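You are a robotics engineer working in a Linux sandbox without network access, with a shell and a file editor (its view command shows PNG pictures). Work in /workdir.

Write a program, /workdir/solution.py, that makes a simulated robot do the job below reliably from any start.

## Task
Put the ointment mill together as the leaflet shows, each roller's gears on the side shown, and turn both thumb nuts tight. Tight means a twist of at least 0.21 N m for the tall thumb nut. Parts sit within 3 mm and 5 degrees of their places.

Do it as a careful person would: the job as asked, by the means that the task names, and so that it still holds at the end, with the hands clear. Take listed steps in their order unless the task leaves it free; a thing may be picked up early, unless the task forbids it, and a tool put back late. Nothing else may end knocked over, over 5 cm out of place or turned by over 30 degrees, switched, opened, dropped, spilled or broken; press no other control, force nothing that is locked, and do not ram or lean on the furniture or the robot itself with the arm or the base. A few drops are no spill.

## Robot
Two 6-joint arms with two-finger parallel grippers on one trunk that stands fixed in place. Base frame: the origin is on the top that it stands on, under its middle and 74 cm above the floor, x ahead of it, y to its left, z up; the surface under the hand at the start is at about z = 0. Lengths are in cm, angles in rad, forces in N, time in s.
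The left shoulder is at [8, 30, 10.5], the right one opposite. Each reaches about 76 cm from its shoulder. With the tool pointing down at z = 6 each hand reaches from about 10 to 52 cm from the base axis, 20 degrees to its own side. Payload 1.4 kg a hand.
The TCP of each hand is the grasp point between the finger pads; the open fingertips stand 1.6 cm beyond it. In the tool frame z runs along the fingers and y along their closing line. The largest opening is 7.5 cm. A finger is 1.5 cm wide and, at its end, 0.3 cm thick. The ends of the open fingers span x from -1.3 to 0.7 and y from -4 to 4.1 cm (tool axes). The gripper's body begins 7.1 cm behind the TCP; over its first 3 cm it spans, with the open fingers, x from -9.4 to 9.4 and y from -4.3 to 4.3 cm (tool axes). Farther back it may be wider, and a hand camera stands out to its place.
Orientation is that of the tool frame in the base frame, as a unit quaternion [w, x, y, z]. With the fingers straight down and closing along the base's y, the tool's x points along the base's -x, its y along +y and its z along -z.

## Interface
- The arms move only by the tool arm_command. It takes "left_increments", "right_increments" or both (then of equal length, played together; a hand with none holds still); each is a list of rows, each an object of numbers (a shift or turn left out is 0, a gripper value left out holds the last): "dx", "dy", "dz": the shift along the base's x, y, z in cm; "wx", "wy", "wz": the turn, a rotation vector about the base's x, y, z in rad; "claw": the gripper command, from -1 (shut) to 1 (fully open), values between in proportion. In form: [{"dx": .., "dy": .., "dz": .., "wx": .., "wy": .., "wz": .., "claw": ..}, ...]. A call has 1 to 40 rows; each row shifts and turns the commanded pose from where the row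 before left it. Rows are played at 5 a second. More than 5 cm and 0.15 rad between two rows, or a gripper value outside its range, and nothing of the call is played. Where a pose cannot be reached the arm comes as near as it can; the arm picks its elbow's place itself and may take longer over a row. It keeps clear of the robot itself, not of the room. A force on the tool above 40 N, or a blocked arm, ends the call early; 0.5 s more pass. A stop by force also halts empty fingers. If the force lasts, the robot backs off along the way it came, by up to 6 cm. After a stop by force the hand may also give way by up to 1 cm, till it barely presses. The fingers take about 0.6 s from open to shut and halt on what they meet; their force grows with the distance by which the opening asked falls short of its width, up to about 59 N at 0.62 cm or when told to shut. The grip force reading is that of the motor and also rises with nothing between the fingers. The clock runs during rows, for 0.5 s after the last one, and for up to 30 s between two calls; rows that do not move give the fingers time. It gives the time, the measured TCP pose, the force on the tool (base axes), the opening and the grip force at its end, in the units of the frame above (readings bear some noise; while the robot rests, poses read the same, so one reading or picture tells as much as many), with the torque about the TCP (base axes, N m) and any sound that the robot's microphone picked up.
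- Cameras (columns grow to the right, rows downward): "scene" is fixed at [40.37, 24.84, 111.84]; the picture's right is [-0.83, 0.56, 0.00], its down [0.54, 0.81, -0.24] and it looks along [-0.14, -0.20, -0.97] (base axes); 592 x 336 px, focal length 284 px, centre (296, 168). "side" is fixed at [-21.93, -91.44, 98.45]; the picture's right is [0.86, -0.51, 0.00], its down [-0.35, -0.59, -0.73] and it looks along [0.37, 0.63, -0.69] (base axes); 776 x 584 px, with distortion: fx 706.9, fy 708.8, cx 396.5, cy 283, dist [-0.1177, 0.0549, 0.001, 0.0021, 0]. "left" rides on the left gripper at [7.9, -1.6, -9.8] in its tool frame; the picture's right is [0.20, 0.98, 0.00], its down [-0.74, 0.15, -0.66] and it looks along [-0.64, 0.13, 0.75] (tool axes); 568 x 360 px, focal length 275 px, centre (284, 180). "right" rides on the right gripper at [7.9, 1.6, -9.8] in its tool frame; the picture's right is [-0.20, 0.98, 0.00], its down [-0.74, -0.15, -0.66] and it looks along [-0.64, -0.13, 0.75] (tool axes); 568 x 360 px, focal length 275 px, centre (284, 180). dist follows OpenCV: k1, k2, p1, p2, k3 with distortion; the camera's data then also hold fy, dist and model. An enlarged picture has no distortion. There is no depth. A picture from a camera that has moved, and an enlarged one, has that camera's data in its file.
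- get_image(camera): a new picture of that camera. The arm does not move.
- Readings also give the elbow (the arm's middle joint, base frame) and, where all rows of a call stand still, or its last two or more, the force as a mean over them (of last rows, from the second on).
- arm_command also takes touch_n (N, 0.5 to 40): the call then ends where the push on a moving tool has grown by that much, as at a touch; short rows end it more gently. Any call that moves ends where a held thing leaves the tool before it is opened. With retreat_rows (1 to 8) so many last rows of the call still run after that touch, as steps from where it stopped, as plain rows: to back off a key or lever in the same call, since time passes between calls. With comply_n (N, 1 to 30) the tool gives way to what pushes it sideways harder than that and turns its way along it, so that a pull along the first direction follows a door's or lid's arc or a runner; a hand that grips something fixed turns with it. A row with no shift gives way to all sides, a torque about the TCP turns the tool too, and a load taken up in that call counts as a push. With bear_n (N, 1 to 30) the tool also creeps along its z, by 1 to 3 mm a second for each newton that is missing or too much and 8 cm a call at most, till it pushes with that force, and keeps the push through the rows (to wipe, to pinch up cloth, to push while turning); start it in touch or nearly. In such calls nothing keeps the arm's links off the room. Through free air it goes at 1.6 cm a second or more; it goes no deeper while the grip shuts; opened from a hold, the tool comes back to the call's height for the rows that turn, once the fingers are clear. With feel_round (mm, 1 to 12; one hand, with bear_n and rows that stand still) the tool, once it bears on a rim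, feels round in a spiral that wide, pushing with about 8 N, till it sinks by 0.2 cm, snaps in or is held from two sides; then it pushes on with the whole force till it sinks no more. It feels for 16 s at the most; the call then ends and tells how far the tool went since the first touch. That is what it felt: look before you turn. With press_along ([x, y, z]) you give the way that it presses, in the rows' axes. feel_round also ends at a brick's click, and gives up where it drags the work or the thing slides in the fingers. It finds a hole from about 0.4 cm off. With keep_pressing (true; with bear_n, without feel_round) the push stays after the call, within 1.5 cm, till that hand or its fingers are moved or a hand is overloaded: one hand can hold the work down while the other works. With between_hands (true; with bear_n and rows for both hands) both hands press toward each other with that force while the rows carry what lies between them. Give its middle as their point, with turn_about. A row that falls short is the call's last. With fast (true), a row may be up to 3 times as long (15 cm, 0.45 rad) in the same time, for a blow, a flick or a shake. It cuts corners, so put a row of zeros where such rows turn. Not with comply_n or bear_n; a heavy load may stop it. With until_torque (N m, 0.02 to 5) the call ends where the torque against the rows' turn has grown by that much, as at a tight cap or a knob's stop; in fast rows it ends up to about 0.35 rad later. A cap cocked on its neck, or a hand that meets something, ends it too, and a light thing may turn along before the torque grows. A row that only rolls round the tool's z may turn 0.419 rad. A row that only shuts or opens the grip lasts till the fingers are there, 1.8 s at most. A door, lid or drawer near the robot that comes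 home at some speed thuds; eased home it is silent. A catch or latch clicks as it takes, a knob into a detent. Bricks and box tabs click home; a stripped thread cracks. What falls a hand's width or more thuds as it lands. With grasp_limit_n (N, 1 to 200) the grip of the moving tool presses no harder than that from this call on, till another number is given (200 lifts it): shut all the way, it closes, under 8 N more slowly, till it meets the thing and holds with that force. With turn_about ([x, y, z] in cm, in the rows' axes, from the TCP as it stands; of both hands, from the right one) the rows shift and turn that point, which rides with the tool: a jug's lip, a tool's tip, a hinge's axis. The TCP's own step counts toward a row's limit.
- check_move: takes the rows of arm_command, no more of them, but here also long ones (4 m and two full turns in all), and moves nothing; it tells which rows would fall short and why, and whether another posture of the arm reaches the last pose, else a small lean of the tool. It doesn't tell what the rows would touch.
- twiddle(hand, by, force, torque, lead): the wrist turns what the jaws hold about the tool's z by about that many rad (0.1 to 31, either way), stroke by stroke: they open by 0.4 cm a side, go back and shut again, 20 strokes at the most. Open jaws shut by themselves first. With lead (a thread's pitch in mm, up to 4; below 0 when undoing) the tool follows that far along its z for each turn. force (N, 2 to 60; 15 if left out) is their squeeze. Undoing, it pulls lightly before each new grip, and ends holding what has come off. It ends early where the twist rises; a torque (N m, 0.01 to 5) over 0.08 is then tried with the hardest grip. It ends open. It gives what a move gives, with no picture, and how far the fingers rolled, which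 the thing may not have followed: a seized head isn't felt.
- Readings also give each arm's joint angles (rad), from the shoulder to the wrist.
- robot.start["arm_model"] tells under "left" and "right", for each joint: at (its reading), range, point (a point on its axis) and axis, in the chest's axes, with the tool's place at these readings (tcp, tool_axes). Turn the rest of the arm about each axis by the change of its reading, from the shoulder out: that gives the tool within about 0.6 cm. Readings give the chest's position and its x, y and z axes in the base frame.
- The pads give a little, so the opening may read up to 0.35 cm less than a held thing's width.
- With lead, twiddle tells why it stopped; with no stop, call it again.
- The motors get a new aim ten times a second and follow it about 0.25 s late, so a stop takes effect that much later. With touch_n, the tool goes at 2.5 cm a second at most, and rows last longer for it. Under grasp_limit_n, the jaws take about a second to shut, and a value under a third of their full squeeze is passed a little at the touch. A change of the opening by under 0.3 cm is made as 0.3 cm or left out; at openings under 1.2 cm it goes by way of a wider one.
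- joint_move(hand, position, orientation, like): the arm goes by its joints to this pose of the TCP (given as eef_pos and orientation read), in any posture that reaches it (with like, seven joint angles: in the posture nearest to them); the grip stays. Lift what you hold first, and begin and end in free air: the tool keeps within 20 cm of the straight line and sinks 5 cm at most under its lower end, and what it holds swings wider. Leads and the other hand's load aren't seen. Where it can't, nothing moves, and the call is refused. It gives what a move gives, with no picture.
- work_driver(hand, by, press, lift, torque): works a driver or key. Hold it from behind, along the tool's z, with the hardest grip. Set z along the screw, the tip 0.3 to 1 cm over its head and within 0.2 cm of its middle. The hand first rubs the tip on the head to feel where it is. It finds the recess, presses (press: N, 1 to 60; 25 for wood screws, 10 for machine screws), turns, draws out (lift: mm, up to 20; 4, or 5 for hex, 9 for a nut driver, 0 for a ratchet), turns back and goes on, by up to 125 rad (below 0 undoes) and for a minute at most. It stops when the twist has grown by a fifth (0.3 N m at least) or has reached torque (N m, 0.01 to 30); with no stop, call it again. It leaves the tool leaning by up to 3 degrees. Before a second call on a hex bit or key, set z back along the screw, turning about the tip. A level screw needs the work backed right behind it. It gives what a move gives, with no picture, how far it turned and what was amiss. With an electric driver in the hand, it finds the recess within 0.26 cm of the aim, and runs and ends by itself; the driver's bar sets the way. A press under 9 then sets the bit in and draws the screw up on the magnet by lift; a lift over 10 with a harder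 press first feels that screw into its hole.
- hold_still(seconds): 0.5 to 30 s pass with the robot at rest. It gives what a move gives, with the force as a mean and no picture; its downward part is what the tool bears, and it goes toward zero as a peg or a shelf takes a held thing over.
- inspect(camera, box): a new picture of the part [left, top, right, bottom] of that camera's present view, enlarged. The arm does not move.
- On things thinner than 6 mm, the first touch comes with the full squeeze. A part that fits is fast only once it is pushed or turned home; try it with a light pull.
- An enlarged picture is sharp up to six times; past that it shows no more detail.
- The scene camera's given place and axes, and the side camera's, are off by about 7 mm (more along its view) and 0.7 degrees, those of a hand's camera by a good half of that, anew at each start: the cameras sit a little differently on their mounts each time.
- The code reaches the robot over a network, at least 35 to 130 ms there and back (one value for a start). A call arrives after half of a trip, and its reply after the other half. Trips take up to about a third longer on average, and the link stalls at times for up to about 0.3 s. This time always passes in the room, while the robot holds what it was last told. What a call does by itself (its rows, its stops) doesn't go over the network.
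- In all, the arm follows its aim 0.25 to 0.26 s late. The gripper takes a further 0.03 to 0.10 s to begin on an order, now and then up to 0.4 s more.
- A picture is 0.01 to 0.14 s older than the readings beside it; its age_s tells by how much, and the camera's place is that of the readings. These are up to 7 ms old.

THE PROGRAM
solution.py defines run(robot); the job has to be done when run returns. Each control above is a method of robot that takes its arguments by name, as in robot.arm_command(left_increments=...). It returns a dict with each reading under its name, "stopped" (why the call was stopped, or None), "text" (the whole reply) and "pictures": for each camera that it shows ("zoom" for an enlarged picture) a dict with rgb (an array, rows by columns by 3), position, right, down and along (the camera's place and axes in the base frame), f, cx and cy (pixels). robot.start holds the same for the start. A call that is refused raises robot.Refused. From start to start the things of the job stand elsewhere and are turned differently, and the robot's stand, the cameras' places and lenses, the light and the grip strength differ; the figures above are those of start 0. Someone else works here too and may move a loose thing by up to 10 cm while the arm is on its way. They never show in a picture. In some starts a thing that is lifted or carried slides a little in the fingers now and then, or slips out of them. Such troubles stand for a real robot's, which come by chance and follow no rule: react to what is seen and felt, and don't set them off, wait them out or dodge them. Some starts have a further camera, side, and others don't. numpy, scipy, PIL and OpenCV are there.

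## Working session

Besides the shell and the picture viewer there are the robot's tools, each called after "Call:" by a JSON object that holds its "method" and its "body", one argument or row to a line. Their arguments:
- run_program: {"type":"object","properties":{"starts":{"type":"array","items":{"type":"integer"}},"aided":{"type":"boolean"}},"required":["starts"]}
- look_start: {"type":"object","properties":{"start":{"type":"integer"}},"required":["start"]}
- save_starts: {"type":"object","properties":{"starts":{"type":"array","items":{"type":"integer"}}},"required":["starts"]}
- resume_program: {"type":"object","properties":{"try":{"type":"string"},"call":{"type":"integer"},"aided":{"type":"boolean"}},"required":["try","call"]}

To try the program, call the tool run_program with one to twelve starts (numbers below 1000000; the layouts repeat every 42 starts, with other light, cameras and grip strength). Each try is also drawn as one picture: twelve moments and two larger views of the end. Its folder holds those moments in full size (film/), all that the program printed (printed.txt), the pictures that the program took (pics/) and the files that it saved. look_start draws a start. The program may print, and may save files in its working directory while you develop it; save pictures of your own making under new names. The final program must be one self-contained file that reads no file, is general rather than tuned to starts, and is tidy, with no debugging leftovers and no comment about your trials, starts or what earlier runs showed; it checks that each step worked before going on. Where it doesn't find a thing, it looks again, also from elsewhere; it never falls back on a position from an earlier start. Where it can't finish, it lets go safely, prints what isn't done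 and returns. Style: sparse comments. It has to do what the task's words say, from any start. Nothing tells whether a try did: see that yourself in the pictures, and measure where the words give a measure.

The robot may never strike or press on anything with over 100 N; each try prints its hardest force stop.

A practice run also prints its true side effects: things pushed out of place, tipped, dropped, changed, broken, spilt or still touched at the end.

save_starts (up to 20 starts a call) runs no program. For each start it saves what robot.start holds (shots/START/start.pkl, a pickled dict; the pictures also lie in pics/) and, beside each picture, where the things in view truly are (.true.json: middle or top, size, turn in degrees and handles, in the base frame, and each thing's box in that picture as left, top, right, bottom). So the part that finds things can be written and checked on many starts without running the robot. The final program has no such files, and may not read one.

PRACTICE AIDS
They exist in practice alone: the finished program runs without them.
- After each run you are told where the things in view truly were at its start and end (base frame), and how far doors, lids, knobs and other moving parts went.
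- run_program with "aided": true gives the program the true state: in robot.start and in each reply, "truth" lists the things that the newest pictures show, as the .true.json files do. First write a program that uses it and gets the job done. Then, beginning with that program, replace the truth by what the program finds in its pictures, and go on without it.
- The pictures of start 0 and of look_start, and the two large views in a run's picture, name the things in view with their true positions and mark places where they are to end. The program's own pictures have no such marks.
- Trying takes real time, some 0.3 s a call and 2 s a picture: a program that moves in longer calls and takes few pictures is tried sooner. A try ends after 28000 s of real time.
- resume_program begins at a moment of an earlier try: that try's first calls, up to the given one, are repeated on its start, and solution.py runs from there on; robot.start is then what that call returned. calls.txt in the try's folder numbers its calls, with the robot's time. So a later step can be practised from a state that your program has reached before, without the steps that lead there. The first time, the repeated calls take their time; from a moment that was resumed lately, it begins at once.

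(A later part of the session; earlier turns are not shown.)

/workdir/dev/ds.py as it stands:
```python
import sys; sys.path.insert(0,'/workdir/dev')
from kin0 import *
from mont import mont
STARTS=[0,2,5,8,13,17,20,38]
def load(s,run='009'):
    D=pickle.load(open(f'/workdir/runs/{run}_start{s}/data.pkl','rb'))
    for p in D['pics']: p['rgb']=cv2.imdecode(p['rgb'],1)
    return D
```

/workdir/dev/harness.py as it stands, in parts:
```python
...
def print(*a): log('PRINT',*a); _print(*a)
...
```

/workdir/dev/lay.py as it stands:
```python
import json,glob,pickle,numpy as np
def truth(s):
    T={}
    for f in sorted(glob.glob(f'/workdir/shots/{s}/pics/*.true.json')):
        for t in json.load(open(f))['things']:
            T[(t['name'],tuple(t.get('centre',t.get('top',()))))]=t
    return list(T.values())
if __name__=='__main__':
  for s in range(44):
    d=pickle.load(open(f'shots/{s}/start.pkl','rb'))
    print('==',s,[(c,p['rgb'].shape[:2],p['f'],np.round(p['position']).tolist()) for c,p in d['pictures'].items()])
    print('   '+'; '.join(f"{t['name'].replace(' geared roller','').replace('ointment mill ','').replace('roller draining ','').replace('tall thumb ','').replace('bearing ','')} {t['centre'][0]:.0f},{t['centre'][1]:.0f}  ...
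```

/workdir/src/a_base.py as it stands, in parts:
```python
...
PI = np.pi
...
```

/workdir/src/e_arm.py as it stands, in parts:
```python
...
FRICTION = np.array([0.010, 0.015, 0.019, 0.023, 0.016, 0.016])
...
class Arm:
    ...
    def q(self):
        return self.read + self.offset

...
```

Call:
{"method": "run_program", "body": {
  "starts": [0,3,8,13,28],
  "aided": true
}}

```text
start 0: the program ran to its end; ended at 1322 s after 604 calls; force stops 0; side effects: none; picture: runs/020_start0/film.png
truly, at the start (base frame, cm): drip pan middle [16.4, -15.5, 0.9], turned -34.0 degrees; outlet chute middle [37.1, -18.9, 3.3], turned -88.0 degrees; feed hopper middle [23.8, -33.2, 1.9], turned -1.0 degrees; bearing bar middle [20.6, -42.8, 1.8], turned -80.0 degrees; bearing bar middle [47.3, -28.2, 1.8], turned -123.0 degrees; red geared roller middle [33.9, 33.5, 3.9], turned -19.0 degrees; yellow geared roller middle [35.5, 40.9, 3.9], turned -19.0 degrees; green geared roller middle [30.6, 26.7, 3.9], turned -19.0 degrees; tall thumb nut middle [50.8, 27.9, 1.5], turned -26.0 degrees; tall thumb nut middle [61.8, 36.4, 1.5], turned -127.0 degrees; roller draining rack middle [33.9, 36.1, 2.3], turned -19.0 degrees; ointment mill frame middle [30.4, 5.0, 7.2], turned -90.0 degrees; leaflet middle [65.1, 9.1, 13.3], turned -89.0 degrees; batch label box middle [69.9, -53.0, 2.5], turned -102.0 degrees
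truly, at the end (base frame, cm): drip pan middle [16.4, -15.5, 0.9], turned -34.0 degrees; outlet chute middle [23.5, 5.0, 6.3], turned -90.0 degrees; feed hopper middle [35.1, 5.1, 12.6], turned 90.0 degrees; bearing bar middle [32.8, 11.2, 10.9], turned -90.0 degrees; bearing bar middle [33.0, -1.3, 10.9], turned -90.0 degrees; red geared roller middle [33.9, 33.5, 3.9], turned -19.0 degrees; yellow geared roller middle [35.5, 40.9, 3.9], turned -19.0 degrees; green geared roller middle [30.6, 26.7, 3.9], turned -19.0 degrees; tall thumb nut middle [28.0, 18.6, 1.3], turned -12.0 degrees; tall thumb nut middle [54.1, -20.0, 1.2], turned -175.0 degrees; ointment mill frame middle [30.4, 5.0, 7.2], turned -90.0 degrees; roller draining rack middle [33.9, 36.1, 2.3], turned -19.0 degrees; leaflet middle [65.1, 9.1, 13.3], turned -89.0 degrees

start 3: the program ran to its end; ended at 1115 s after 554 calls; force stops 0; side effects: none; picture: runs/020_start3/film.png
truly, at the start (base frame, cm): drip pan middle [23.0, -22.4, 0.9], turned -48.0 degrees; outlet chute middle [48.6, -6.4, 3.3], turned -61.0 degrees; feed hopper middle [28.2, -44.2, 1.9], turned 114.0 degrees; bearing bar middle [42.0, -28.2, 1.8], turned 170.0 degrees; bearing bar middle [58.2, -29.4, 1.8], turned -118.0 degrees; red geared roller middle [37.9, 33.8, 3.9], turned -6.0 degrees; yellow geared roller middle [37.7, 41.4, 3.9], turned -6.0 degrees; green geared roller middle [36.2, 26.4, 3.9], turned -6.0 degrees; tall thumb nut middle [23.1, 23.5, 1.5], turned 34.0 degrees; tall thumb nut middle [57.4, 28.9, 1.5], turned -100.0 degrees; roller draining rack middle [37.2, 36.3, 2.3], turned -6.0 degrees; ointment mill frame middle [30.4, 5.0, 7.2], turned -90.0 degrees; leaflet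 middle [66.6, 1.9, 13.3], turned -91.0 degrees; batch label box middle [69.9, -53.0, 2.5], turned -102.0 degrees
truly, at the end (base frame, cm): drip pan middle [23.0, -22.4, 0.9], turned -48.0 degrees; outlet chute middle [23.6, 5.1, 6.3], turned -89.0 degrees; feed hopper middle [35.0, 5.1, 12.6], turned -90.0 degrees; bearing bar middle [32.9, 11.3, 10.9], turned -91.0 degrees; bearing bar middle [32.9, -1.2, 10.9], turned -90.0 degrees; red geared roller middle [37.9, 33.8, 3.9], turned -6.0 degrees; yellow geared roller middle [37.7, 41.4, 3.9], turned -6.0 degrees; green geared roller middle [36.2, 26.4, 3.9], turned -6.0 degrees; tall thumb nut middle [35.0, -1.2, 14.7], turned 7.0 degrees; tall thumb nut middle [35.0, 11.3, 14.7], turned 108.0 degrees; ointment mill frame middle [30.4, 5.0, 7.2], turned -90.0 degrees; roller draining rack middle [37.2, 36.3, 2.3], turned -6.0 degrees; leaflet middle [66.6, 1.9, 13.3], turned -91.0 degrees

start 8: the program ran to its end; ended at 1128 s after 545 calls; force stops 0; side effects: w mill chute is still touched; picture: runs/020_start8/film.png
truly, at the start (base frame, cm): drip pan middle [14.5, -8.0, 0.9], turned -75.0 degrees; outlet chute middle [47.2, -10.7, 3.3], turned -75.0 degrees; feed hopper middle [24.9, -30.3, 1.9], turned 46.0 degrees; bearing bar middle [58.5, -34.8, 1.8], turned -129.0 degrees; bearing bar middle [40.2, -27.3, 1.8], turned -128.0 degrees; red geared roller middle [34.2, 33.7, 3.9], turned -1.0 degrees; yellow geared roller middle [33.3, 41.2, 3.9], turned -1.0 degrees; green geared roller middle [33.2, 26.2, 3.9], turned -1.0 degrees; tall thumb nut middle [58.8, 40.3, 1.5], turned 29.0 degrees; tall thumb nut middle [45.0, 48.2, 1.5], turned 179.0 degrees; roller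 draining rack middle [33.3, 36.2, 2.3], turned -1.0 degrees; batch label box middle [69.9, -48.0, 2.5], turned -102.0 degrees; ointment mill frame middle [30.4, 10.0, 7.2], turned -90.0 degrees
truly, at the end (base frame, cm): drip pan middle [14.5, -8.0, 0.9], turned -75.0 degrees; outlet chute middle [46.9, -10.8, 6.8], turned -75.0 degrees; feed hopper middle [35.0, 10.0, 12.6], turned 90.0 degrees; bearing bar middle [32.9, 16.3, 10.9], turned -90.0 degrees; bearing bar middle [32.9, 3.8, 10.9], turned -90.0 degrees; red geared roller middle [34.2, 33.7, 3.9], turned -1.0 degrees; yellow geared roller middle [33.3, 41.2, 3.9], turned -1.0 degrees; green geared roller middle [33.2, 26.2, 3.9], turned -1.0 degrees; tall thumb nut middle [35.0, 3.8, 14.8], turned -83.0 degrees; tall thumb nut middle [35.0, 16.3, 14.7], turned 65.0 degrees; leaflet middle [64.6, 9.6, 13.3], turned -87.0 degrees; ointment mill frame middle [30.4, 10.0, 7.2], turned -90.0 degrees; batch label box middle [69.9, -48.0, 2.5], turned -102.0 degrees
rouble(f"the {arm.name} arm finds no free way")
<run_path>.Trouble: the right arm finds no free way

start 13: the program ran to its end; ended at 285 s after 127 calls; force stops 0; side effects: none; picture: runs/020_start13/film.png
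truly, at the start (base frame, cm): drip pan middle [38.5, -10.4, 0.9], turned 25.0 degrees; outlet chute middle [42.1, 23.7, 3.3], turned 79.0 degrees; feed hopper middle [21.5, -8.2, 1.9], turned -54.0 degrees; bearing bar middle [54.9, -21.5, 1.8], turned 99.0 degrees; bearing bar middle [23.7, -28.8, 1.8], turned 54.0 degrees; red geared roller middle [26.6, 30.9, 3.9], turned 3.0 degrees; yellow geared roller middle [25.4, 38.4, 3.9], turned 3.0 degrees; green geared roller middle [26.1, 23.4, 3.9], turned 3.0 degrees; tall thumb nut middle [24.9, 51.4, 1.5], turned 163.0 degrees; tall thumb nut middle [39.2, 51.0, 1.5], turned -61.0 degrees; roller draining rack middle [25.6, 33.3, 2.3], turned 3.0 degrees; ointment mill frame middle [25.4, 10.0, 7.2], turned -90.0 degrees; leaflet middle [61.0, 7.4, 13.3], turned -90.0 degrees; batch label box middle [64.9, -48.0, 2.5], turned -102.0 degrees
truly, at the end (base frame, cm): drip pan middle [38.5, -10.4, 0.9], turned 25.0 degrees; outlet chute middle [42.1, 23.7, 3.3], turned 79.0 degrees; feed hopper middle [21.5, -8.2, 1.9], turned -54.0 degrees; bearing bar middle [54.9, -21.5, 1.8], turned 99.0 degrees; bearing bar middle [24.6, -30.8, 1.8], turned -154.0 degrees; red geared roller middle [26.6, 30.9, 3.9], turned 3.0 degrees; yellow geared roller middle [25.4, 38.4, 3.9], turned 3.0 degrees; green geared roller middle [26.1, 23.4, 3.9], turned 3.0 degrees; tall thumb nut middle [24.9, 51.4, 1.5], turned 163.0 degrees; tall thumb nut middle [39.2, 51.0, 1.5], turned -61.0 degrees; ointment mill frame middle [25.4, 10.0, 7.2], turned -90.0 degrees; batch label box middle [64.9, -48.0, 2.5], turned -102.0 degrees
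.kind.name} is not where it was seen")
<run_path>.Trouble: the bearing bar is not where it was seen

start 28: the program ran to its end; ended at 489 s after 251 calls; force stops 0; side effects: w mill bar2 is still touched; picture: runs/020_start28/film.png
truly, at the start (base frame, cm): drip pan middle [28.3, -21.8, 0.9], turned -85.0 degrees; outlet chute middle [46.9, -28.7, 3.3], turned -165.0 degrees; feed hopper middle [27.2, -35.6, 1.9], turned 4.0 degrees; bearing bar middle [61.0, -44.3, 1.8], turned -104.0 degrees; bearing bar middle [19.4, -47.2, 1.8], turned -17.0 degrees; red geared roller middle [43.8, 17.1, 3.9], turned -19.0 degrees; yellow geared roller middle [45.4, 24.5, 3.9], turned -19.0 degrees; green geared roller middle [40.5, 10.3, 3.9], turned -19.0 degrees; tall thumb nut middle [32.9, 40.3, 1.5], turned -26.0 degrees; tall thumb nut middle [28.0, 8.1, 1.5], turned 85.0 degrees; roller draining rack middle [43.8, 19.7, 2.3], turned -19.0 degrees; ointment mill frame middle [30.4, -5.0, 7.2], turned -90.0 degrees; leaflet middle [66.3, -5.0, 13.3], turned -90.0 degrees; cream base tub middle [69.9, 55.0, 7.0], turned -78.0 degrees
truly, at the end (base frame, cm): drip pan middle [28.3, -21.8, 0.9], turned -85.0 degrees; outlet chute middle [46.9, -28.7, 3.3], turned -165.0 degrees; feed hopper middle [27.2, -35.6, 1.9], turned 4.0 degrees; bearing bar middle [61.0, -44.3, 1.8], turned -104.0 degrees; bearing bar middle [32.7, 1.7, 14.0], turned 90.0 degrees; red geared roller middle [43.8, 17.1, 3.9], turned -19.0 degrees; yellow geared roller middle [45.4, 24.5, 3.9], turned -19.0 degrees; green geared roller middle [40.5, 10.3, 3.9], turned -19.0 degrees; tall thumb nut middle [32.9, 40.3, 1.5], turned -26.0 degrees; tall thumb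 nut middle [28.0, 8.1, 1.5], turned 85.0 degrees; ointment mill frame middle [30.4, -5.0, 7.2], turned -90.0 degrees; roller draining rack middle [43.8, 19.7, 2.3], turned -19.0 degrees; leaflet middle [66.3, -5.0, 13.3], turned -90.0 degrees
 Trouble(f"the {seat.kind.name} does not go in")
<run_path>.Trouble: the bearing bar does not go in
```

```bash
cd /workdir && W=150 ./lg 20 3 "CHECKPOINT 7" "fit v|follow|grips|claw" | sed -n 1,75p
```

```text
438#227 CHECKPOINT 7 cpu 42
438#227 MOVE thumb nut left grip [-0.5 0. 3.2] [0.5 0. -0.87] from [57.1 28.4 -0. ] to [34.4 11.2 13.1] True
472#245 trim {} [0.11 0.02 0.9 ] -> [-0.17 -0.02 0.11] 5
477#249 load [26.89 24.1 3.76] TRUE [27. 23.9 5.2] yaw -100 tilt 1 mine-true [-0. 0.1 -0. ] y-1 F [-1. -0. -2.]
483#252 load [4.47 6.49 16.41] TRUE [4.4 6.4 17.9] yaw -100 tilt 1 mine-true [0.1 0.1 -0. ] y-1 F [-0. 1. -0.]
486#255 load [4.55 6.02 15. ] TRUE [4.5 5.9 16.6] yaw -100 tilt 1 mine-true [0.1 0.1 -0.2] y-0 F [3. -3. 2.]
486#255 trim {} [-0.04 -0.23 0.1 ] -> [-0.04 -0.23 0.1 ] 0
489#257 trim {'coast': True} [-0.04 -0.23 0.7 ] -> [-0.13 0.03 0.6 ] 2
490#259 load [4.4 6.27 14.96] TRUE [4.4 6.2 16.5] yaw -98 tilt 1 mine-true [0.1 0.1 -0.1] y1 F [1. -1. -0.]
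490#259 trim {} [-0.2 0.03 0.06] -> [-0.2 0.03 0.06] 0
493#261 trim {'coast': True} [-0.2 0.03 0.66] -> [-0.13 0.04 0.72] 2
494#263 load [4.71 6.15 15.26] TRUE [4.5 6.2 16.6] yaw -100 tilt 1 mine-true [0.3 -0.1 0.1] y0 F [0. -0. -1.]
496#264 trim {} [0.11 -0.1 0.36] -> [-0.06 0.07 -0.19] 1
496#264 trim {'coast': True} [-0.06 0.07 0.41] -> [-0.06 0.07 0.41] 0
497#266 load [4.5 6.27 14.47] TRUE [4.3 6.4 16. ] yaw -100 tilt 1 mine-true [0.3 -0.2 -0.1] y-0 F [2. -3. 1.]
499#267 dip 0.77 [0.03 -0.08 -0.24]
500#269 load [4.66 6.26 14.29] TRUE [4.3 6.4 15.8] yaw -100 tilt 1 mine-true [0.4 -0.2 -0.1] y-0 F [-2. 2. 0.]
509#270 jiggle [0.6 0.7] [0.27 -0.06 -0.51] [3 24 2 -9 -3 -5]
510#272 load [4.95 6.06 13.76] TRUE [4.6 6.3 15.2] yaw -102 tilt 0 mine-true [0.4 -0.3 0. ] y-0 F [0. 0. -0.]
515#273 STROKE 0 14 twist 0.38 M [0.35 0.81 0.16] F [1.7 -2.2 -1. ] w 2.62 56.9
523#277 CHECK thumb nut [4.77 6.25 13.73] TRUE [4.6 6.3 15.2] yaw 154 tilt 0 mine-true [0.2 -0.1 -0. ] y0
524#278 trim {} [-0.18 0.11 0.48] -> [-0.01 -0.07 -0.06] 1
532#280 STROKE 1 20 twist 0.2 M [0.04 0.15 0.11] F [-1.3 -1.2 -0.1] w 2.62 14.4
540#284 CHECK thumb nut [4.73 6.31 13.63] TRUE [4.6 6.3 15.2] yaw 4 tilt 0 mine-true [0.2 -0. -0.1] y-0
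542#285 trim {} [-0.12 0.01 0.53] -> [0.09 0.09 0.03] 1
550#287 STROKE 2 19 twist 0.76 M [0.19 0.19 0.11] F [-0.4 -1.2 -0.2] w 2.66 12.9
557#291 CHECK thumb nut [4.74 6.31 13.61] TRUE [4.6 6.3 15.1] yaw -138 tilt 0 mine-true [0.2 -0. -0.1] y-0
560#293 trim {} [-0.06 -0.07 0.44] -> [-0.05 0. -0.04] 2
568#295 STROKE 3 19 twist 0.74 M [0.16 0.16 0.13] F [-3.6 1.1 -0.3] w 2.66 10.9
575#299 CHECK thumb nut [4.69 6.26 13.59] TRUE [4.6 6.3 15.1] yaw 79 tilt 0 mine-true [0.1 -0.1 -0.1] y-0
577#300 trim {} [-0.17 -0.08 0.41] -> [0.08 0.12 0.08] 1
585#302 STROKE 4 19 twist 0.71 M [0.08 0.12 0.1 ] F [-0.9 -0.2 0. ] w 2.69 9.7
592#306 CHECK thumb nut [4.72 6.3 13.53] TRUE [4.6 6.3 15.1] yaw -64 tilt 0 mine-true [0.1 -0. -0.1] y-0
594#307 trim {} [-0.18 -0.08 0.38] -> [0.04 0.07 0.09] 1
602#309 STROKE 5 19 twist 0.54 M [0.07 0.09 0.11] F [0.2 -1.6 -0.4] w 2.69 11.8
610#313 CHECK thumb nut [4.72 6.29 13.47] TRUE [4.6 6.3 15. ] yaw 155 tilt 0 mine-true [0.2 -0. -0.1] y-0
611#314 trim {} [-0.06 -0.06 0.59] -> [-0. -0.07 -0.07] 1
619#316 STROKE 6 19 twist 0.32 M [0.16 0.15 0.12] F [-2.1 1. 0.2] w 2.73 9.6
627#320 CHECK thumb nut [4.74 6.35 13.47] TRUE [4.6 6.3 15. ] yaw 13 tilt 0 mine-true [0.2 0. -0.1] y-0
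628#321 trim {} [-0.18 -0.07 0.35] -> [0.13 0.11 -0.08] 1
636#323 STROKE 7 19 twist -0.01 M [0.06 0.21 0.07] F [-1.6 0.1 -0.1] w 2.69 13.8
644#327 CHECK thumb nut [4.76 6.34 13.4 ] TRUE [4.6 6.3 14.9] yaw -128 tilt 0 mine-true [0.2 -0. -0.1] y-0
645#328 trim {} [-0.02 -0.12 0.65] -> [0.14 0.16 -0.14] 1
653#330 STROKE 8 19 twist 0.35 M [0.12 0.2 0.09] F [-0.9 0.1 -0.6] w 2.73 14.6
661#334 CHECK thumb nut [4.71 6.32 13.35] TRUE [4.6 6.3 14.9] yaw 91 tilt 0 mine-true [0.1 -0. -0.1] y-0
665#337 trim {} [-0.09 -0.03 0.52] -> [0.04 0.09 0.08] 3
672#339 STROKE 9 19 twist 0.2 M [0.03 0.13 0.07] F [0.4 -0.6 -0.9] w 2.73 13.5
680#343 CHECK thumb nut [4.73 6.36 13.31] TRUE [4.6 6.3 14.9] yaw -50 tilt 0 mine-true [0.2 0. -0.2] y-0
682#344 trim {} [-0.12 -0.03 0.65] -> [0.09 0.04 -0.15] 1
689#346 STROKE 10 19 twist 0.23 M [0.04 0.18 0.07] F [-2.1 0. -0.4] w 2.73 14.2
697#350 CHECK thumb nut [4.72 6.35 13.27] TRUE [4.6 6.3 14.8] yaw 168 tilt 0 mine-true [0.1 0. -0.1] y-0
699#351 trim {} [-0.03 0.04 0.4 ] -> [0.1 0.06 0.09] 1
706#353 STROKE 11 19 twist -0.17 M [0. 0.13 0.09] F [-1.3 -0.3 -1.1] w 2.69 13.3
714#357 CHECK thumb nut [4.75 6.38 13.22] TRUE [4.6 6.3 14.8] yaw 27 tilt 0 mine-true [0.2 0. -0.1] y-0
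716#358 trim {} [0.08 -0.02 0.73] -> [0.21 0.02 0.11] 1
723#360 STROKE 12 19 twist -0.35 M [0.04 0.1 0.09] F [-1.3 -1.2 0.7] w 2.69 14.2
731#364 CHECK thumb nut [4.74 6.39 13.18] TRUE [4.6 6.3 14.7] yaw -113 tilt 0 mine-true [0.2 0.1 -0.1] y-0
733#365 trim {} [0.07 -0.04 0.51] -> [0.04 0.04 -0.06] 1
740#367 STROKE 13 19 twist -0.57 M [0.03 0.06 0.05] F [0.3 -0.7 -0.6] w 2.66 10.4
748#371 CHECK thumb nut [4.76 6.38 13.13] TRUE [4.6 6.3 14.7] yaw 108 tilt 0 mine-true [0.2 0.1 -0.1] y-0
751#373 trim {} [0.16 -0.06 0.61] -> [0.07 -0. -0.07] 2
759#377 CHECKPOINT 8 cpu 56
759#377 MOVE thumb nut right grip [-0.5 0. 3.2] [0.5 0. -0.87] from [22.6 23.6 -0. ] to [34.4 -1.3 13.1] True
797#396 trim {} [-0.13 0.04 0.87] -> [-0.02 -0.02 0.05] 5
802#400 load [-7.07 18.89 5.28] TRUE [-7.3 18.6 6.5] yaw 35 tilt 1 mine-true [0.3 0.3 0.2] y77 F [-4. -9. -3.]
808#403 load [4.61 -6.19 16.37] TRUE [4.5 -6.3 17.9] yaw 39 tilt 2 mine-true [0.1 0.1 -0.1] y82 F [-4. -3. -5.]
811#406 load [4.59 -6.28 14.88] TRUE [4.6 -6.2 16.3] yaw 39 tilt 2 mine-true [-0. -0.1 0. ] y82 F [1. 2. -0.]
811#406 trim {} [-0.01 -0.03 -0.02] -> [-0.01 -0.03 -0.02] 0
811#406 trim {'coast': True} [-0.01 -0.03 0.58] -> [-0.01 -0.03 0.58] 0
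813#407 dip 1.18 [0.04 0.09 -1. ]
814#409 load [4.66 -6.16 13.84] TRUE [4.6 -6.2 15.4] yaw 40 tilt 4 mine-true [0.1 0.1 -0.1] y83 F [-0. -0. -2.]
819#410 STROKE 0 14 twist 1.01 M [-0.47 0.06 0.1 ] F [-0.6 0.8 -0.4] w 2.62 57.5
827#414 CHECK thumb nut [4.61 -6.19 13.72] TRUE [4.6 -6.2 15.2] yaw -61 tilt 0 mine-true [0. -0. -0.] y82
830#416 trim {} [0.29 -0.07 0.93] -> [-0.17 -0.04 0. ] 2
837#418 STROKE 1 18 twist 1.3 M [-0.14 0.18 0.11] F [-2.1 -4.5 -0.4] w 2.66 14.7
```

```bash
cd /workdir && W=110 ./lg 20 3 "STROKE 0" | grep -B1 STROKE | grep follow | cut -d' ' -f1,3,4,8- | sed 's/ w .*//' ; W=150 ./lg 20 8 "STROKE 0" | grep STROKE | cut -d' ' -f3-11 | paste - - 
```

```text
532#280 l 20 err [0.26 -0.09 -0.09] [-1 4 -1 -13 4 23]
550#287 l 19 err [0.19 -0.02 -0.07] [1 -4 8 -19 3 22]
568#295 l 19 err [0.19 0.05 -0.07] [1 -4 7 -17 7 20]
585#302 l 19 err [0.1 -0.05 -0.01] [1 -5 8 -15 -1 18]
602#309 l 19 err [0.12 -0.03 -0.06] [-2 -1 3 -13 6 25]
619#316 l 19 err [0.14 0.18 -0.08] [2 0 2 -6 9 18]
636#323 l 19 err [0.13 0.04 -0.07] [2 5 -3 -3 3 18]
653#330 l 19 err [0.15 0.2 -0.09] [5 -1 4 -7 6 12]
672#339 l 19 err [0.1 0.07 -0.03] [1 1 -1 -5 5 19]
689#346 l 19 err [0.09 0.09 -0.07] [4 2 1 -5 -1 18]
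706#353 l 19 err [0.13 0.1 -0.04] [3 5 -6 1 3 15]
723#360 l 19 err [0.13 0.08 -0.04] [4 7 -8 3 0 14]
740#367 l 19 err [0.06 0.09 -0.05] [1 10 -11 9 4 10]
819#410 r 14 err [-0.03 -0.11 0.04] [3 -7 10 -11 -6 36]
837#418 r 18 err [0.07 -0.08 -0.02] [-2 -8 13 -16 0 27]
855#426 r 18 err [-0.13 -0.14 -0.01] [0 -1 1 3 3 25]
873#434 r 18 err [-0.13 -0.11 -0.04] [-1 -3 5 -1 6 24]
890#441 r 18 err [-0.02 -0.13 -0.06] [-3 -6 10 -10 5 30]
909#450 r 18 err [0. -0.11 0.01] [-1 -8 12 -13 0 34]
925#457 r 18 err [0. -0.09 -0.03] [-2 0 0 -2 3 26]
942#464 r 18 err [0.01 -0.04 -0.07] [-1 -3 7 -9 3 26]
960#472 r 18 err [0.09 -0.13 0.02] [-4 4 -7 4 2 25]
979#481 r 18 err [-0.09 -0.08 -0.02] [-3 5 -9 7 10 30]
996#488 r 18 err [0.03 -0.08 -0.02] [-2 1 0 -2 3 26]
1012#495 r 18 err [-0.03 -0.08 -0.02] [-2 3 -5 2 5 31]
1031#504 r 18 err [0.04 -0.08 -0.01] [-4 -5 7 -10 6 28]
1048#511 r 18 err [0.05 -0.14 -0.01] [-4 -6 10 -11 4 31]
0 14 twist 0.3 M [0.12 0.5 0.11] F	1 19 twist 0.28 M [0.07 0.07 0.11] F
2 19 twist 0.45 M [0.02 0.2 0.11] F	3 19 twist 0.48 M [0.06 0.1 0.11] F
4 19 twist 0.22 M [0.06 0.07 0.07] F	5 18 twist 0.19 M [0.04 0.05 0.13] F
6 18 twist 0.18 M [0.07 0.11 0.1 ]	7 18 twist 0.28 M [-0.04 0.09 0.08] F
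8 18 twist 0.12 M [0. 0.09 0.11] F	9 19 twist 0.2 M [0.08 0.02 0.13] F
10 18 twist 0.11 M [0.08 0.09 0.11] F	11 19 twist 0.25 M [0. 0.08 0.11] F
12 19 twist 0.23 M [0.08 0.07 0.13] F	13 19 twist 0.08 M [0.09 0.14 0.13] F
0 12 twist -0.09 M [0.2 0.39 0.1 ]	1 15 twist -0.3 M [0.07 -0.02 0.13] F
2 15 twist 0.2 M [0.02 0.01 0.06] F	3 15 twist 0.27 M [-0.02 0.01 0.06] F
4 15 twist 0.29 M [-0.06 -0.09 0.07] F	5 15 twist -0.02 M [0.02 0.01 0.11] F
6 15 twist 0.19 M [0.09 0.04 0.1 ]	7 15 twist 0.35 M [-0.01 0.02 0.11] F
8 15 twist 0.27 M [0.02 -0.02 0.08] F	9 15 twist 0.41 M [0.02 -0.01 0.14] F
10 15 twist 0.2 M [0.06 0.03 0.12] F	11 15 twist 0.29 M [0.1 0.07 0.08] F
12 15 twist 0.1 M [0.11 0.09 0.14] F	13 15 twist 0.22 M [0.09 0.06 0.11] F
```

```bash
cd /workdir && W=130 ./lg 20 13 "CHECKPOINT 4" "grips" | grep -v "fit v.*frame" | sed -n 1,46p; W=130 ./lg 20 28 "CHECKPOINT 4" "grips" | sed -n 1,20p
```

```text
167#68 CHECKPOINT 4 cpu 19
167#68 MOVE bearing bar right grip [-0.2 0. 4.2] [0.17 -0. -0.98] from [23.8 -28.6 -0. ] to [24.2 -31.1 0. ] False
179#70 follow r 25 [24.1 -28.8 9.3] err [-0.18 0.13 0.06] [6 0 0 8 0 1] w 7.5
180#71 claw (np.float64(5.0),) 5.01 [0.02 -0.05 -0. ]
181#73 fit v17 bearing bar q65 n146 p52 [-0.71 -0.56 -0.16] [-5 1 11]
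181#73 fit v17 bearing bar q57 n146 p50 [0. 0. 0.] [0 0 0]
184#74 follow r 3 [23.7 -29.4 7.1] err [0.16 -0.06 0.02] [-1 2 -4 -2 -2 -2] w 5.01
185#76 fit v18 bearing bar q63 n143 p56 [-0.07 -0.01 -0.03] [-12 8 6]
187#77 follow r 4 [23.4 -29.3 4.2] err [0.19 -0.07 0.05] [0 -2 -3 -3 -3 -1] w 5.01
188#79 fit v19 bearing bar q69 n146 p49 [-0. 0.07 0.06] [1 3 -4]
192#82 trim {} [0.22 -0.14 0.14] -> [-0.09 0.03 0.01] 3
194#83 claw (0,) 1.36 [0. -0. -0.]
196#84 follow r 6 [23.1 -29. 8.6] err [-0.02 0.1 0.01] [3 -1 1 0 2 -1] w 1.36
197#86 fit v20 bearing bar q74 n82 p60 [0.04 -0.01 0.06] [5 -2 -1]
197#86 load [-2.44 -39.12 4.43] TRUE [-1.7 -38.8 6.3] yaw 54 tilt 0 mine-true [-0.6 -0.3 -0.1] y145 F [0. 0. -3.]
205#87 follow r 17 [24.3 -30.8 8.7] err [0.16 0.14 0.05] [-3 -3 -2 -8 7 -3] w 1.36
206#89 fit v21 bearing bar q76 n91 p58 [-0.02 -0. 0.05] [-2 -7 1]
206#89 load [-1.11 -40.98 4.59] TRUE [-0.7 -40.6 6.3] yaw -155 tilt 2 mine-true [-0.3 -0.4 0.1] y-64 F [0. 1. -2.]
209#90 follow r 9 [24.1 -30.9 4.2] err [-0.02 0.03 0.39] [0 -7 -13 20 3 2] w 1.36
210#91 claw (3.4,) 3.35 [0.31 0.05 0.06]
213#92 follow r 7 [24.1 -30.7 9.5] err [-0.04 -0.14 0.21] [-8 -10 -3 6 1 6] w 3.35
214#94 fit v22 bearing bar q73 n146 p52 [0.04 0.05 0.04] [-4 5 2]
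214#94 fit v22 bearing bar q65 n146 p52 [-0. -0. -0.] [0 0 0]
214#94 MOVE bearing bar left grip [-0.9 -0. 3.8] [0.77 -0. -0.64] from [24.2 -31. 0. ] to [27.8 16.4 9.1] True
224#95 follow r 36 [-4.3 -52.5 24.7] err [0.22 0.05 0.07] [7 3 -7 11 -2 -6] w 3.35
236#98 follow l 48 [22.7 -28.4 9.1] err [-0.23 -0.14 0.71] [-5 -12 2 -5 1 2] w 7.5
238#99 claw (np.float64(5.0),) 5.01 [0.07 0.02 -0.01]
239#101 fit v23 bearing bar q84 n154 p39 [0.75 0.18 0.85] [-7 -2 2]
239#101 fit v23 bearing bar q75 n154 p44 [0. 0. 0.] [0 0 0]
241#102 follow l 3 [24. -28.8 8.4] err [-0.05 0.01 0.98] [-1 -21 9 -6 0 -1] w 5.01
242#104 fit v24 bearing bar q83 n146 p29 [-0.12 -0.06 -0.03] [-2 -2 -3]
245#105 follow l 5 [24.4 -30. 5.8] err [-0.07 -0.01 0.97] [-2 -21 9 -5 3 3] w 5.01
246#107 fit v25 bearing bar q84 n171 p11 [0.03 0.06 0.08] [-2 -4 2]
246#107 TROUBLE the bearing bar is not where it was seen
259#109 follow l 49 [-4.4 52.1 24.8] err [0.11 -0.21 -0.02] [-1 -5 4 5 0 -3] w 5.01
260#116 identify v26 2s missing [] frame[-0.1 0.1]0 leaflet[-0.8 -0.9]1 rack[-0.2 0.1]-0 red g[-0.1 0.1]-0 yellow[-0.2 0. ]-0 gree
260#116 MOVE bearing bar left grip [-0.9 0. 3.8] [0.77 0. -0.64] from [24.7 -30.6 -0. ] to [27.8 16.4 9.1] True
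275#118 follow l 48 [23.3 -27.7 9.1] err [-0.04 0.15 0.77] [1 -22 14 -6 -6 -4] w 5.01
276#119 claw (np.float64(5.0),) 5.01 [0.01 0.01 0.01]
277#121 fit v27 bearing bar q83 n149 p35 [0.26 -0.38 0.84] [-14 -3 1]
277#121 fit v27 bearing bar q76 n149 p42 [-0. -0. 0.] [0 0 0]
280#122 follow l 3 [23.9 -28.8 8.2] err [-0.03 0.14 0.87] [0 -22 12 -4 1 0] w 5.01
281#124 fit v28 bearing bar q83 n150 p27 [-0.03 0.02 0.01] [-1 1 1]
283#125 follow l 5 [24.5 -30.1 6. ] err [-0.01 -0.06 1.16] [0 -24 11 -10 0 1] w 5.01
284#127 fit v29 bearing bar q83 n171 p9 [0.04 0.11 0.07] [1 1 4]
284#127 EXC ['run:1460', 'main:1475', 'bring:1317', 'pick:1192', 'locate:1043'] <run_path>.Trouble: the bearing bar is not where i
139#57 CHECKPOINT 4 cpu 15
139#57 MOVE bearing bar right grip [-4.6 0. 4.2] [0.34 -0. -0.94] from [19.8 -46.6 -0. ] to [32.6 2. 9.1] True
145#58 follow r 22 [18.3 -52.1 9.1] err [0.03 -0.19 -0.03] [-1 -5 2 -10 0 -2] w 7.5
146#59 claw (np.float64(5.0),) 5.01 [-0.03 -0.02 0. ]
148#61 fit v16 bearing bar q87 n81 p86 [-0.06 0.11 -0.17] [5 16 9]
148#61 fit v16 bearing bar q82 n92 p81 [0. 0. -0.] [0 0 0]
148#61 MOVE bearing bar right grip [-0.4 0. 4.2] [0.34 -0. -0.94] from [19.7 -46.5 -0.2] to [32.6 2. 9.1] True
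153#62 follow r 16 [20.3 -45.4 8.9] err [0.12 -0.08 -0.04] [-4 -9 9 -16 7 6] w 5.01
154#63 claw (np.float64(5.0),) 5.01 [0. 0. 0.]
155#65 fit v17 bearing bar q76 n122 p86 [-0.19 -0.72 -0.15] [6 26 3]
155#65 fit v17 bearing bar q76 n122 p88 [-0. 0. -0.] [0 0 0]
157#66 follow r 3 [20.1 -46.5 6.7] err [0.04 -0.05 -0.09] [-3 -5 8 -12 4 2] w 5.01
158#68 fit v18 bearing bar q70 n125 p57 [0.16 0.38 0.32] [-4 -15 -2]
160#69 follow r 3 [20. -46.6 4.3] err [0.06 -0.11 -0.06] [-2 1 2 -9 2 6] w 5.01
161#71 fit v19 bearing bar q73 n154 p50 [0.1 0.17 0.07] [-10 -11 2]
163#72 trim {} [-0.02 -0.27 0.02] -> [-0.09 0.13 -0.03] 1
164#73 claw (0,) 1.37 [0.05 -0.03 0.01]
167#74 follow r 6 [19.7 -46. 8.6] err [-0.23 0.24 -0.16] [0 -7 11 2 1 3] w 1.37
168#76 fit v20 bearing bar q75 n97 p62 [0.01 -0.07 -0.03] [-6 -17 6]
168#76 load [-11.63 -42. 4.38] TRUE [-11.3 -41.9 6.1] yaw -17 tilt 1 mine-true [0.6 -0.3 0.1] y-106 F [1. 0. -3.]
```

```bash
cd /workdir && cat dev/mont.py | head -8; python3 dev/mont.py 2 0.75 0 runs/020_start13/v025.jpg runs/020_start13/v023.jpg runs/020_start28/v016.jpg runs/020_start28/v017.jpg
```

```text
import sys,cv2,numpy as np
def mont(ims,cols,out='/workdir/dev/m.png',scale=1.0):
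    H=max(i.shape[0] for i in ims);W=max(i.shape[1] for i in ims)
    rows=-(-len(ims)//cols); M=np.zeros((rows*H,cols*W,3),np.uint8)
    for k,i in enumerate(ims): M[k//cols*H:k//cols*H+i.shape[0],k%cols*W:k%cols*W+i.shape[1]]=i
    if scale!=1: M=cv2.resize(M,None,fx=scale,fy=scale,interpolation=cv2.INTER_AREA if scale<1 else cv2.INTER_CUBIC)
    cv2.imwrite(out,M)
if __name__=='__main__':
```

View /workdir/dev/m.png

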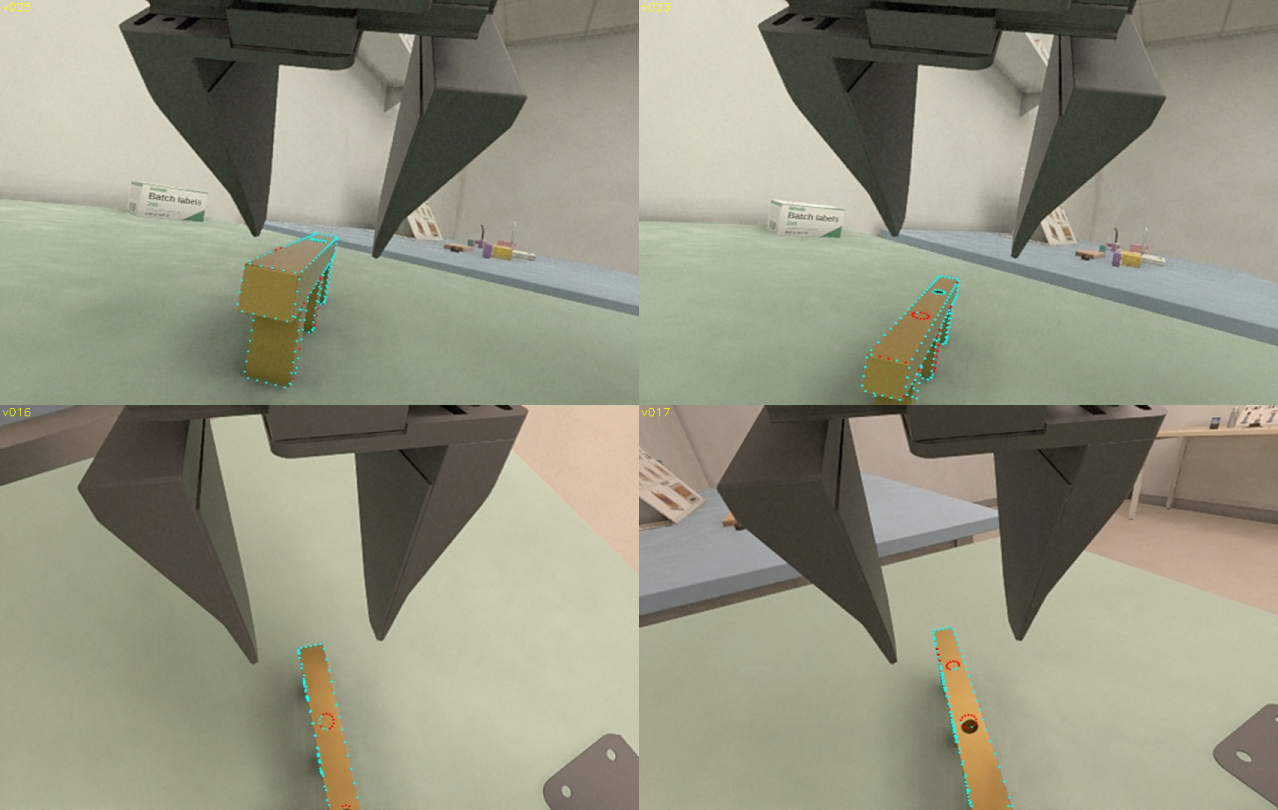

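```bash
cd /workdir && cat > dev/w2.py <<'E'
exec(open('/workdir/dev/lib.py').read())
import sys
rows=[]
for pat in sys.argv[1:]:
  for f in sorted(glob.glob('/workdir/runs/%s/wr.pkl'%pat)):
    for r in pickle.load(open(f,'rb')):
        if r['who']=='follow' and len(r['aims'])>=5: r['run']=f; rows.append(r)
np.set_printoptions(precision=1)
def grav(q):
    e=26.4*np.sin(q[1]); a=q[1]+q[2]-PI/2; w=24.5*np.cos(a)+6*np.sin(a); t=-12*np.sin(q[1]+q[2]+q[3]-PI)
    return np.array([0,(3.0*e+1.9*w+1.0*t)/100,(1.9*w+1.0*t)/100,t/12,np.sin(q[4]),0])
for j in range(6):
    X=[];Y=[]
    for r in rows:
        A=r['aims'][:,j]; d=np.diff(A[:-2])[-2:]
        if r['load'] or abs(d).min()<0.003 or d[0]*d[1]<0 or abs(r['M'][2])>9: continue
        s=np.sign(d[1]); g=grav(r['after'])[j]
        X.append([1,g,s,s*abs(g),np.clip(d[1],-.15,.15)*10]); Y.append((A[-2]-r['after'][j])*1e3)
    X,Y=np.array(X),np.array(Y)
    c=least_squares(lambda c:np.r_[X@c-Y,c*.01],np.zeros(5),loss='soft_l1',f_scale=3).x; e=X@c-Y
    print(j,len(Y),'bias,g,fric,fric*g,speed',c,'res',np.percentile(e,[5,25,75,95]),'g',np.percentile(X[:,1],[5,50,95]).round(2))
for name in sorted({str(r['load']) for r in rows}):
    out=[]
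    for j in (1,2,3,4):
        X=[];Y=[]
        for r in rows:
            A=r['aims'][:,j]; d=np.diff(A[:-2])[-2:]
            if str(r['load'])!=name or abs(d).min()<0.003 or d[0]*d[1]<0 or name=='None': continue
            X.append((r['sag'][j]-[0,-.004,-.003,0,0][j])*1e3/r['w']); Y.append((A[-2]-r['after'][j]-np.sign(d[1])*FRICTION[j]-[0,-.004,-.003,0,0][j])*1e3)
        if X: X,Y=np.array(X),np.array(Y); out.append(f'{X@Y/(X@X):.1f}({len(X)})')
    print(name,out)
E
python3 dev/w2.py '018*' '019*' '020*'
```

```text
Traceback (most recent call last):
  File "/workdir/dev/w2.py", line 6, in <module>
    for r in pickle.load(open(f,'rb')):
             ~~~~~~~~~~~^^^^^^^^^^^^^^
EOFError: Ran out of input
```

```bash
cd /workdir && for s in 0 3 8; do echo == $s; W=150 ./lg 20 $s "CHECKPOINT 4" "fit v|follow|grips|claw|trim|STROKE|CHECK thumb" | grep -A1 -E "dip|jiggle|CHECK |EXC" | grep -v "^--" | grep -v CHECKPOINT | awk '/dip|jiggle/{printf "%s %s ",$1,$2; next}{ $1=""; print}' | sed 's/ y-\?[0-9]* F.*//; s/load //; s/mine-true/e/' | cut -c1-120; done
```

```text
== 0
320#127 dip  [2.39 6.19 11.98] TRUE [2.4 6.2 13.8] yaw -90 tilt 1 e [-0. 0. -0.]
330#130 jiggle  [2.76 6.63 11.98] TRUE [2.8 6.6 13.7] yaw -90 tilt 0 e [-0.1 0.1 0.1]
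340#133 jiggle  [2.65 6.94 11.96] TRUE [2.6 6.9 13.7] yaw -90 tilt 0 e [-0. 0.1 0.1]
344#136 dip  [2.65 6.95 12.18] TRUE [2.6 6.9 14. ] yaw -90 tilt 0 e [-0. 0.1 -0. ]
353#144 dip  [2.42 6.29 11.84] TRUE [2.4 6.4 13.6] yaw -90 tilt 2 e [-0.1 -0. 0. ]
364#147 jiggle  [2.5 6.24 11.52] TRUE [2.5 6.3 13.3] yaw -90 tilt 2 e [-0.1 0. 0. ]
374#150 jiggle  [2.37 6.22 11.31] TRUE [2.5 6.3 13.1] yaw -90 tilt 2 e [-0.2 0. 0. ]
384#153 jiggle  [2.39 6.15 10.76] TRUE [2.5 6.2 12.6] yaw -90 tilt 3 e [-0.2 0.1 -0. ]
 CHECK bearing bar [2.47 6.01 9.08] TRUE [2.4 6.2 10.9] yaw -90 tilt 0 e [0. -0.1 -0. ] y1
434#188 dip  [2.58 -6.35 11.7 ] TRUE [2.6 -6.3 13.5] yaw -90 tilt 3 e [0.1 0.1 -0. ]
445#191 jiggle  [2.54 -6.41 11.33] TRUE [2.5 -6.3 13.2] yaw -90 tilt 4 e [0.2 -0. -0.1]
455#194 jiggle  [2.48 -6.36 10.98] TRUE [2.5 -6.2 12.8] yaw -90 tilt 4 e [0.1 -0. -0. ]
 CHECK bearing bar [2.62 -6.58 8.99] TRUE [2.6 -6.3 10.9] yaw -90 tilt 0 e [0.1 -0.1 -0.1] y1
540#250 dip  [4.57 -0.09 11.94] TRUE [4.6 0.1 13.7] yaw 90 tilt 2 e [0. -0.1 0.1]
551#253 jiggle  [4.6 -0.11 11.46] TRUE [4.7 0. 13.3] yaw 90 tilt 3 e [-0. 0. 0.]
 CHECK hopper [4.66 -0.04 10.85] TRUE [4.7 0.1 12.6] yaw 90 tilt 0 e [-0. -0.1 0.1] y-180
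622#298 dip  [4.74 6.02 14.26] TRUE [4.5 6.1 15.8] yaw -21 tilt 1 e [0.2 -0. -0.1]
633#301 jiggle  [5.12 5.85 14.24] TRUE [4.8 6. 15.8] yaw -21 tilt 1 e [0.3 -0.1 -0.1]
950#441 dip  [4.2 -6.3 14.62] TRUE [4.3 -6.5 15.8] yaw -144 tilt 1 e [-0. 0.3 0.3]
960#444 jiggle  [4.63 -6.83 14.75] TRUE [4.5 -7. 15.8] yaw -144 tilt 1 e [0.2 0.3 0.4]
1299#591 dip  [-6.95 -0.01 3.97] TRUE [-6.8 0.1 7.2] yaw -90 tilt 1 e [-0. -0.1 0.1]
1309#594 jiggle  [-6.96 -0.09 3.52] TRUE [-6.8 0. 6.7] yaw -90 tilt 2 e [0. -0. 0.1]
 CHECK chute [-6.94 -0.03 3.09] TRUE [-6.9 0. 6.3] yaw -90 tilt 0 e [0. -0.1 0.1] y-0
== 3
207#96 dip  [2.51 6.39 11.92] TRUE [2.6 6.3 13.7] yaw -90 tilt 2 e [-0. 0.1 0. ]
217#99 jiggle  [2.51 6.42 11.88] TRUE [2.6 6.3 13.7] yaw -90 tilt 2 e [-0. 0.1 -0. ]
227#102 jiggle  [2.35 6.41 11.02] TRUE [2.5 6.3 12.9] yaw -90 tilt 4 e [-0. 0. -0.1]
 CHECK bearing bar [2.53 6.3 9.09] TRUE [2.5 6.3 10.9] yaw -91 tilt 0 e [0. -0. -0.] y-1
302#153 dip  [2.49 -6.37 11.11] TRUE [2.5 -6.3 13. ] yaw -89 tilt 3 e [0. 0. -0.1]
312#156 jiggle  [2.49 -6.4 10.77] TRUE [2.5 -6.3 12.6] yaw -89 tilt 4 e [0. 0. -0.]
 CHECK bearing bar [2.65 -6.42 9.02] TRUE [2.5 -6.2 10.9] yaw -90 tilt 0 e [0.1 -0.1 -0.1] y-0
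376#202 dip  [4.7 -0.15 11.89] TRUE [4.6 0. 13.8] yaw -90 tilt 3 e [0.1 -0.1 -0.1]
386#205 jiggle  [4.68 -0.2 11.55] TRUE [4.6 0.1 13.5] yaw -90 tilt 3 e [0.1 -0.2 -0.1]
399#211 jiggle  [4.79 -0.34 11.08] TRUE [4.6 0.1 12.8] yaw -90 tilt 1 e [0.2 -0.4 0.1]
409#214 jiggle  [4.73 -0.08 11.01] TRUE [4.6 0.1 12.8] yaw -90 tilt 1 e [0.1 -0.2 0.1]
419#217 jiggle  [4.71 -0.16 10.98] TRUE [4.6 0.1 12.8] yaw -90 tilt 2 e [0.1 -0.2 0. ]
430#220 jiggle  [4.61 0.02 10.97] TRUE [4.6 0.1 12.8] yaw -90 tilt 2 e [0. -0. 0.]
 CHECK hopper [4.65 -0.01 10.85] TRUE [4.6 0.1 12.6] yaw -90 tilt 0 e [0.1 -0.1 0.1] y-0
499#267 dip  [4.66 6.26 14.29] TRUE [4.3 6.4 15.8] yaw -100 tilt 1 e [0.4 -0.2 -0.1]
509#270 jiggle  [4.95 6.06 13.76] TRUE [4.6 6.3 15.2] yaw -102 tilt 0 e [0.4 -0.3 0. ]
813#407 dip  [4.66 -6.16 13.84] TRUE [4.6 -6.2 15.4] yaw 40 tilt 4 e [0.1 0.1 -0.1]
1103#544 dip  [-6.96 -0.09 3.36] TRUE [-6.9 0.1 6.6] yaw -90 tilt 2 e [0.1 -0. 0. ]
 CHECK chute [-6.89 0.02 3.08] TRUE [-6.8 0.1 6.3] yaw -89 tilt 0 e [-0. -0. 0.1] y-0
== 8
244#113 dip  [2.48 6.26 11.34] TRUE [2.5 6.2 13.2] yaw -89 tilt 4 e [-0. 0.1 -0.1]
254#116 jiggle  [2.37 6.24 11.29] TRUE [2.5 6.2 13.1] yaw -89 tilt 4 e [-0.1 0. -0. ]
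264#119 jiggle  [2.51 6.3 11.16] TRUE [2.5 6.2 13. ] yaw -89 tilt 4 e [-0. 0.1 -0.1]
268#122 dip  [2.46 6.31 12.79] TRUE [2.4 6.3 14.6] yaw -89 tilt 1 e [-0.1 0. -0. ]
276#130 dip  [2.45 6.36 11.41] TRUE [2.5 6.3 13.2] yaw -91 tilt 3 e [-0.1 0.1 0. ]
286#133 jiggle  [2.48 6.35 11.25] TRUE [2.5 6.3 13.1] yaw -90 tilt 3 e [-0. 0.1 -0.1]
296#136 jiggle  [2.5 6.23 11.11] TRUE [2.5 6.2 12.9] yaw -90 tilt 3 e [-0. 0. 0.]
307#139 jiggle  [2.49 6.26 10.81] TRUE [2.5 6.2 12.6] yaw -90 tilt 3 e [-0. 0.1 -0. ]
 CHECK bearing bar [2.59 6.57 8.99] TRUE [2.5 6.3 10.9] yaw -90 tilt 0 e [-0. 0.2 -0.1] y1
374#183 dip  [2.52 -6.35 11.8 ] TRUE [2.4 -6.3 13.6] yaw -89 tilt 2 e [0.3 0. 0. ]
385#186 jiggle  [2.51 -6.43 11.32] TRUE [2.4 -6.4 13.2] yaw -89 tilt 2 e [0.2 0.1 -0.1]
395#189 jiggle  [2.45 -6.38 11.23] TRUE [2.4 -6.3 13.1] yaw -89 tilt 2 e [0.2 0. -0.1]
405#192 jiggle  [2.52 -6.38 11.08] TRUE [2.5 -6.3 12.9] yaw -89 tilt 2 e [0.2 0. -0. ]
 CHECK bearing bar [2.65 -6.36 9.02] TRUE [2.5 -6.2 10.9] yaw -90 tilt 0 e [0.3 0. -0.1] y1
461#228 dip  [4.61 -0.15 12.47] TRUE [4.6 -0.1 14.4] yaw 90 tilt 1 e [0. 0.1 -0.1]
471#231 jiggle  [4.48 -0.16 11.82] TRUE [4.5 -0.1 13.7] yaw 90 tilt 1 e [0. 0.1 -0. ]
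481#234 jiggle  [4.48 -0.17 11.63] TRUE [4.5 -0.1 13.5] yaw 90 tilt 1 e [0. 0.1 -0. ]
 CHECK hopper [4.52 -0.13 10.77] TRUE [4.6 0. 12.6] yaw 90 tilt 0 e [-0.1 -0.1 0. ] y1
542#272 dip  [4.6 6.29 14.29] TRUE [4.5 6.3 15.8] yaw 168 tilt 0 e [0. 0.1 -0.1]
552#275 jiggle  [4.85 6.37 13.33] TRUE [4.6 6.3 15.3] yaw 167 tilt 0 e [0.2 0.1 -0.5]
847#412 dip  [4.67 -6.26 14.25] TRUE [4.6 -6.2 15.8] yaw 9 tilt 3 e [0.2 -0. -0.1]
857#415 jiggle  [4.63 -6.35 13.73] TRUE [4.6 -6.3 15.2] yaw 7 tilt 0 e [0.1 0. -0. ]
 EXC ['run:1460', 'main:1471', 'bring:1319', 'fit_in:1265', 'travel:873', 'route:868'] <run_path>.Trouble: the right arm
 END cpu 79 rss 182
```

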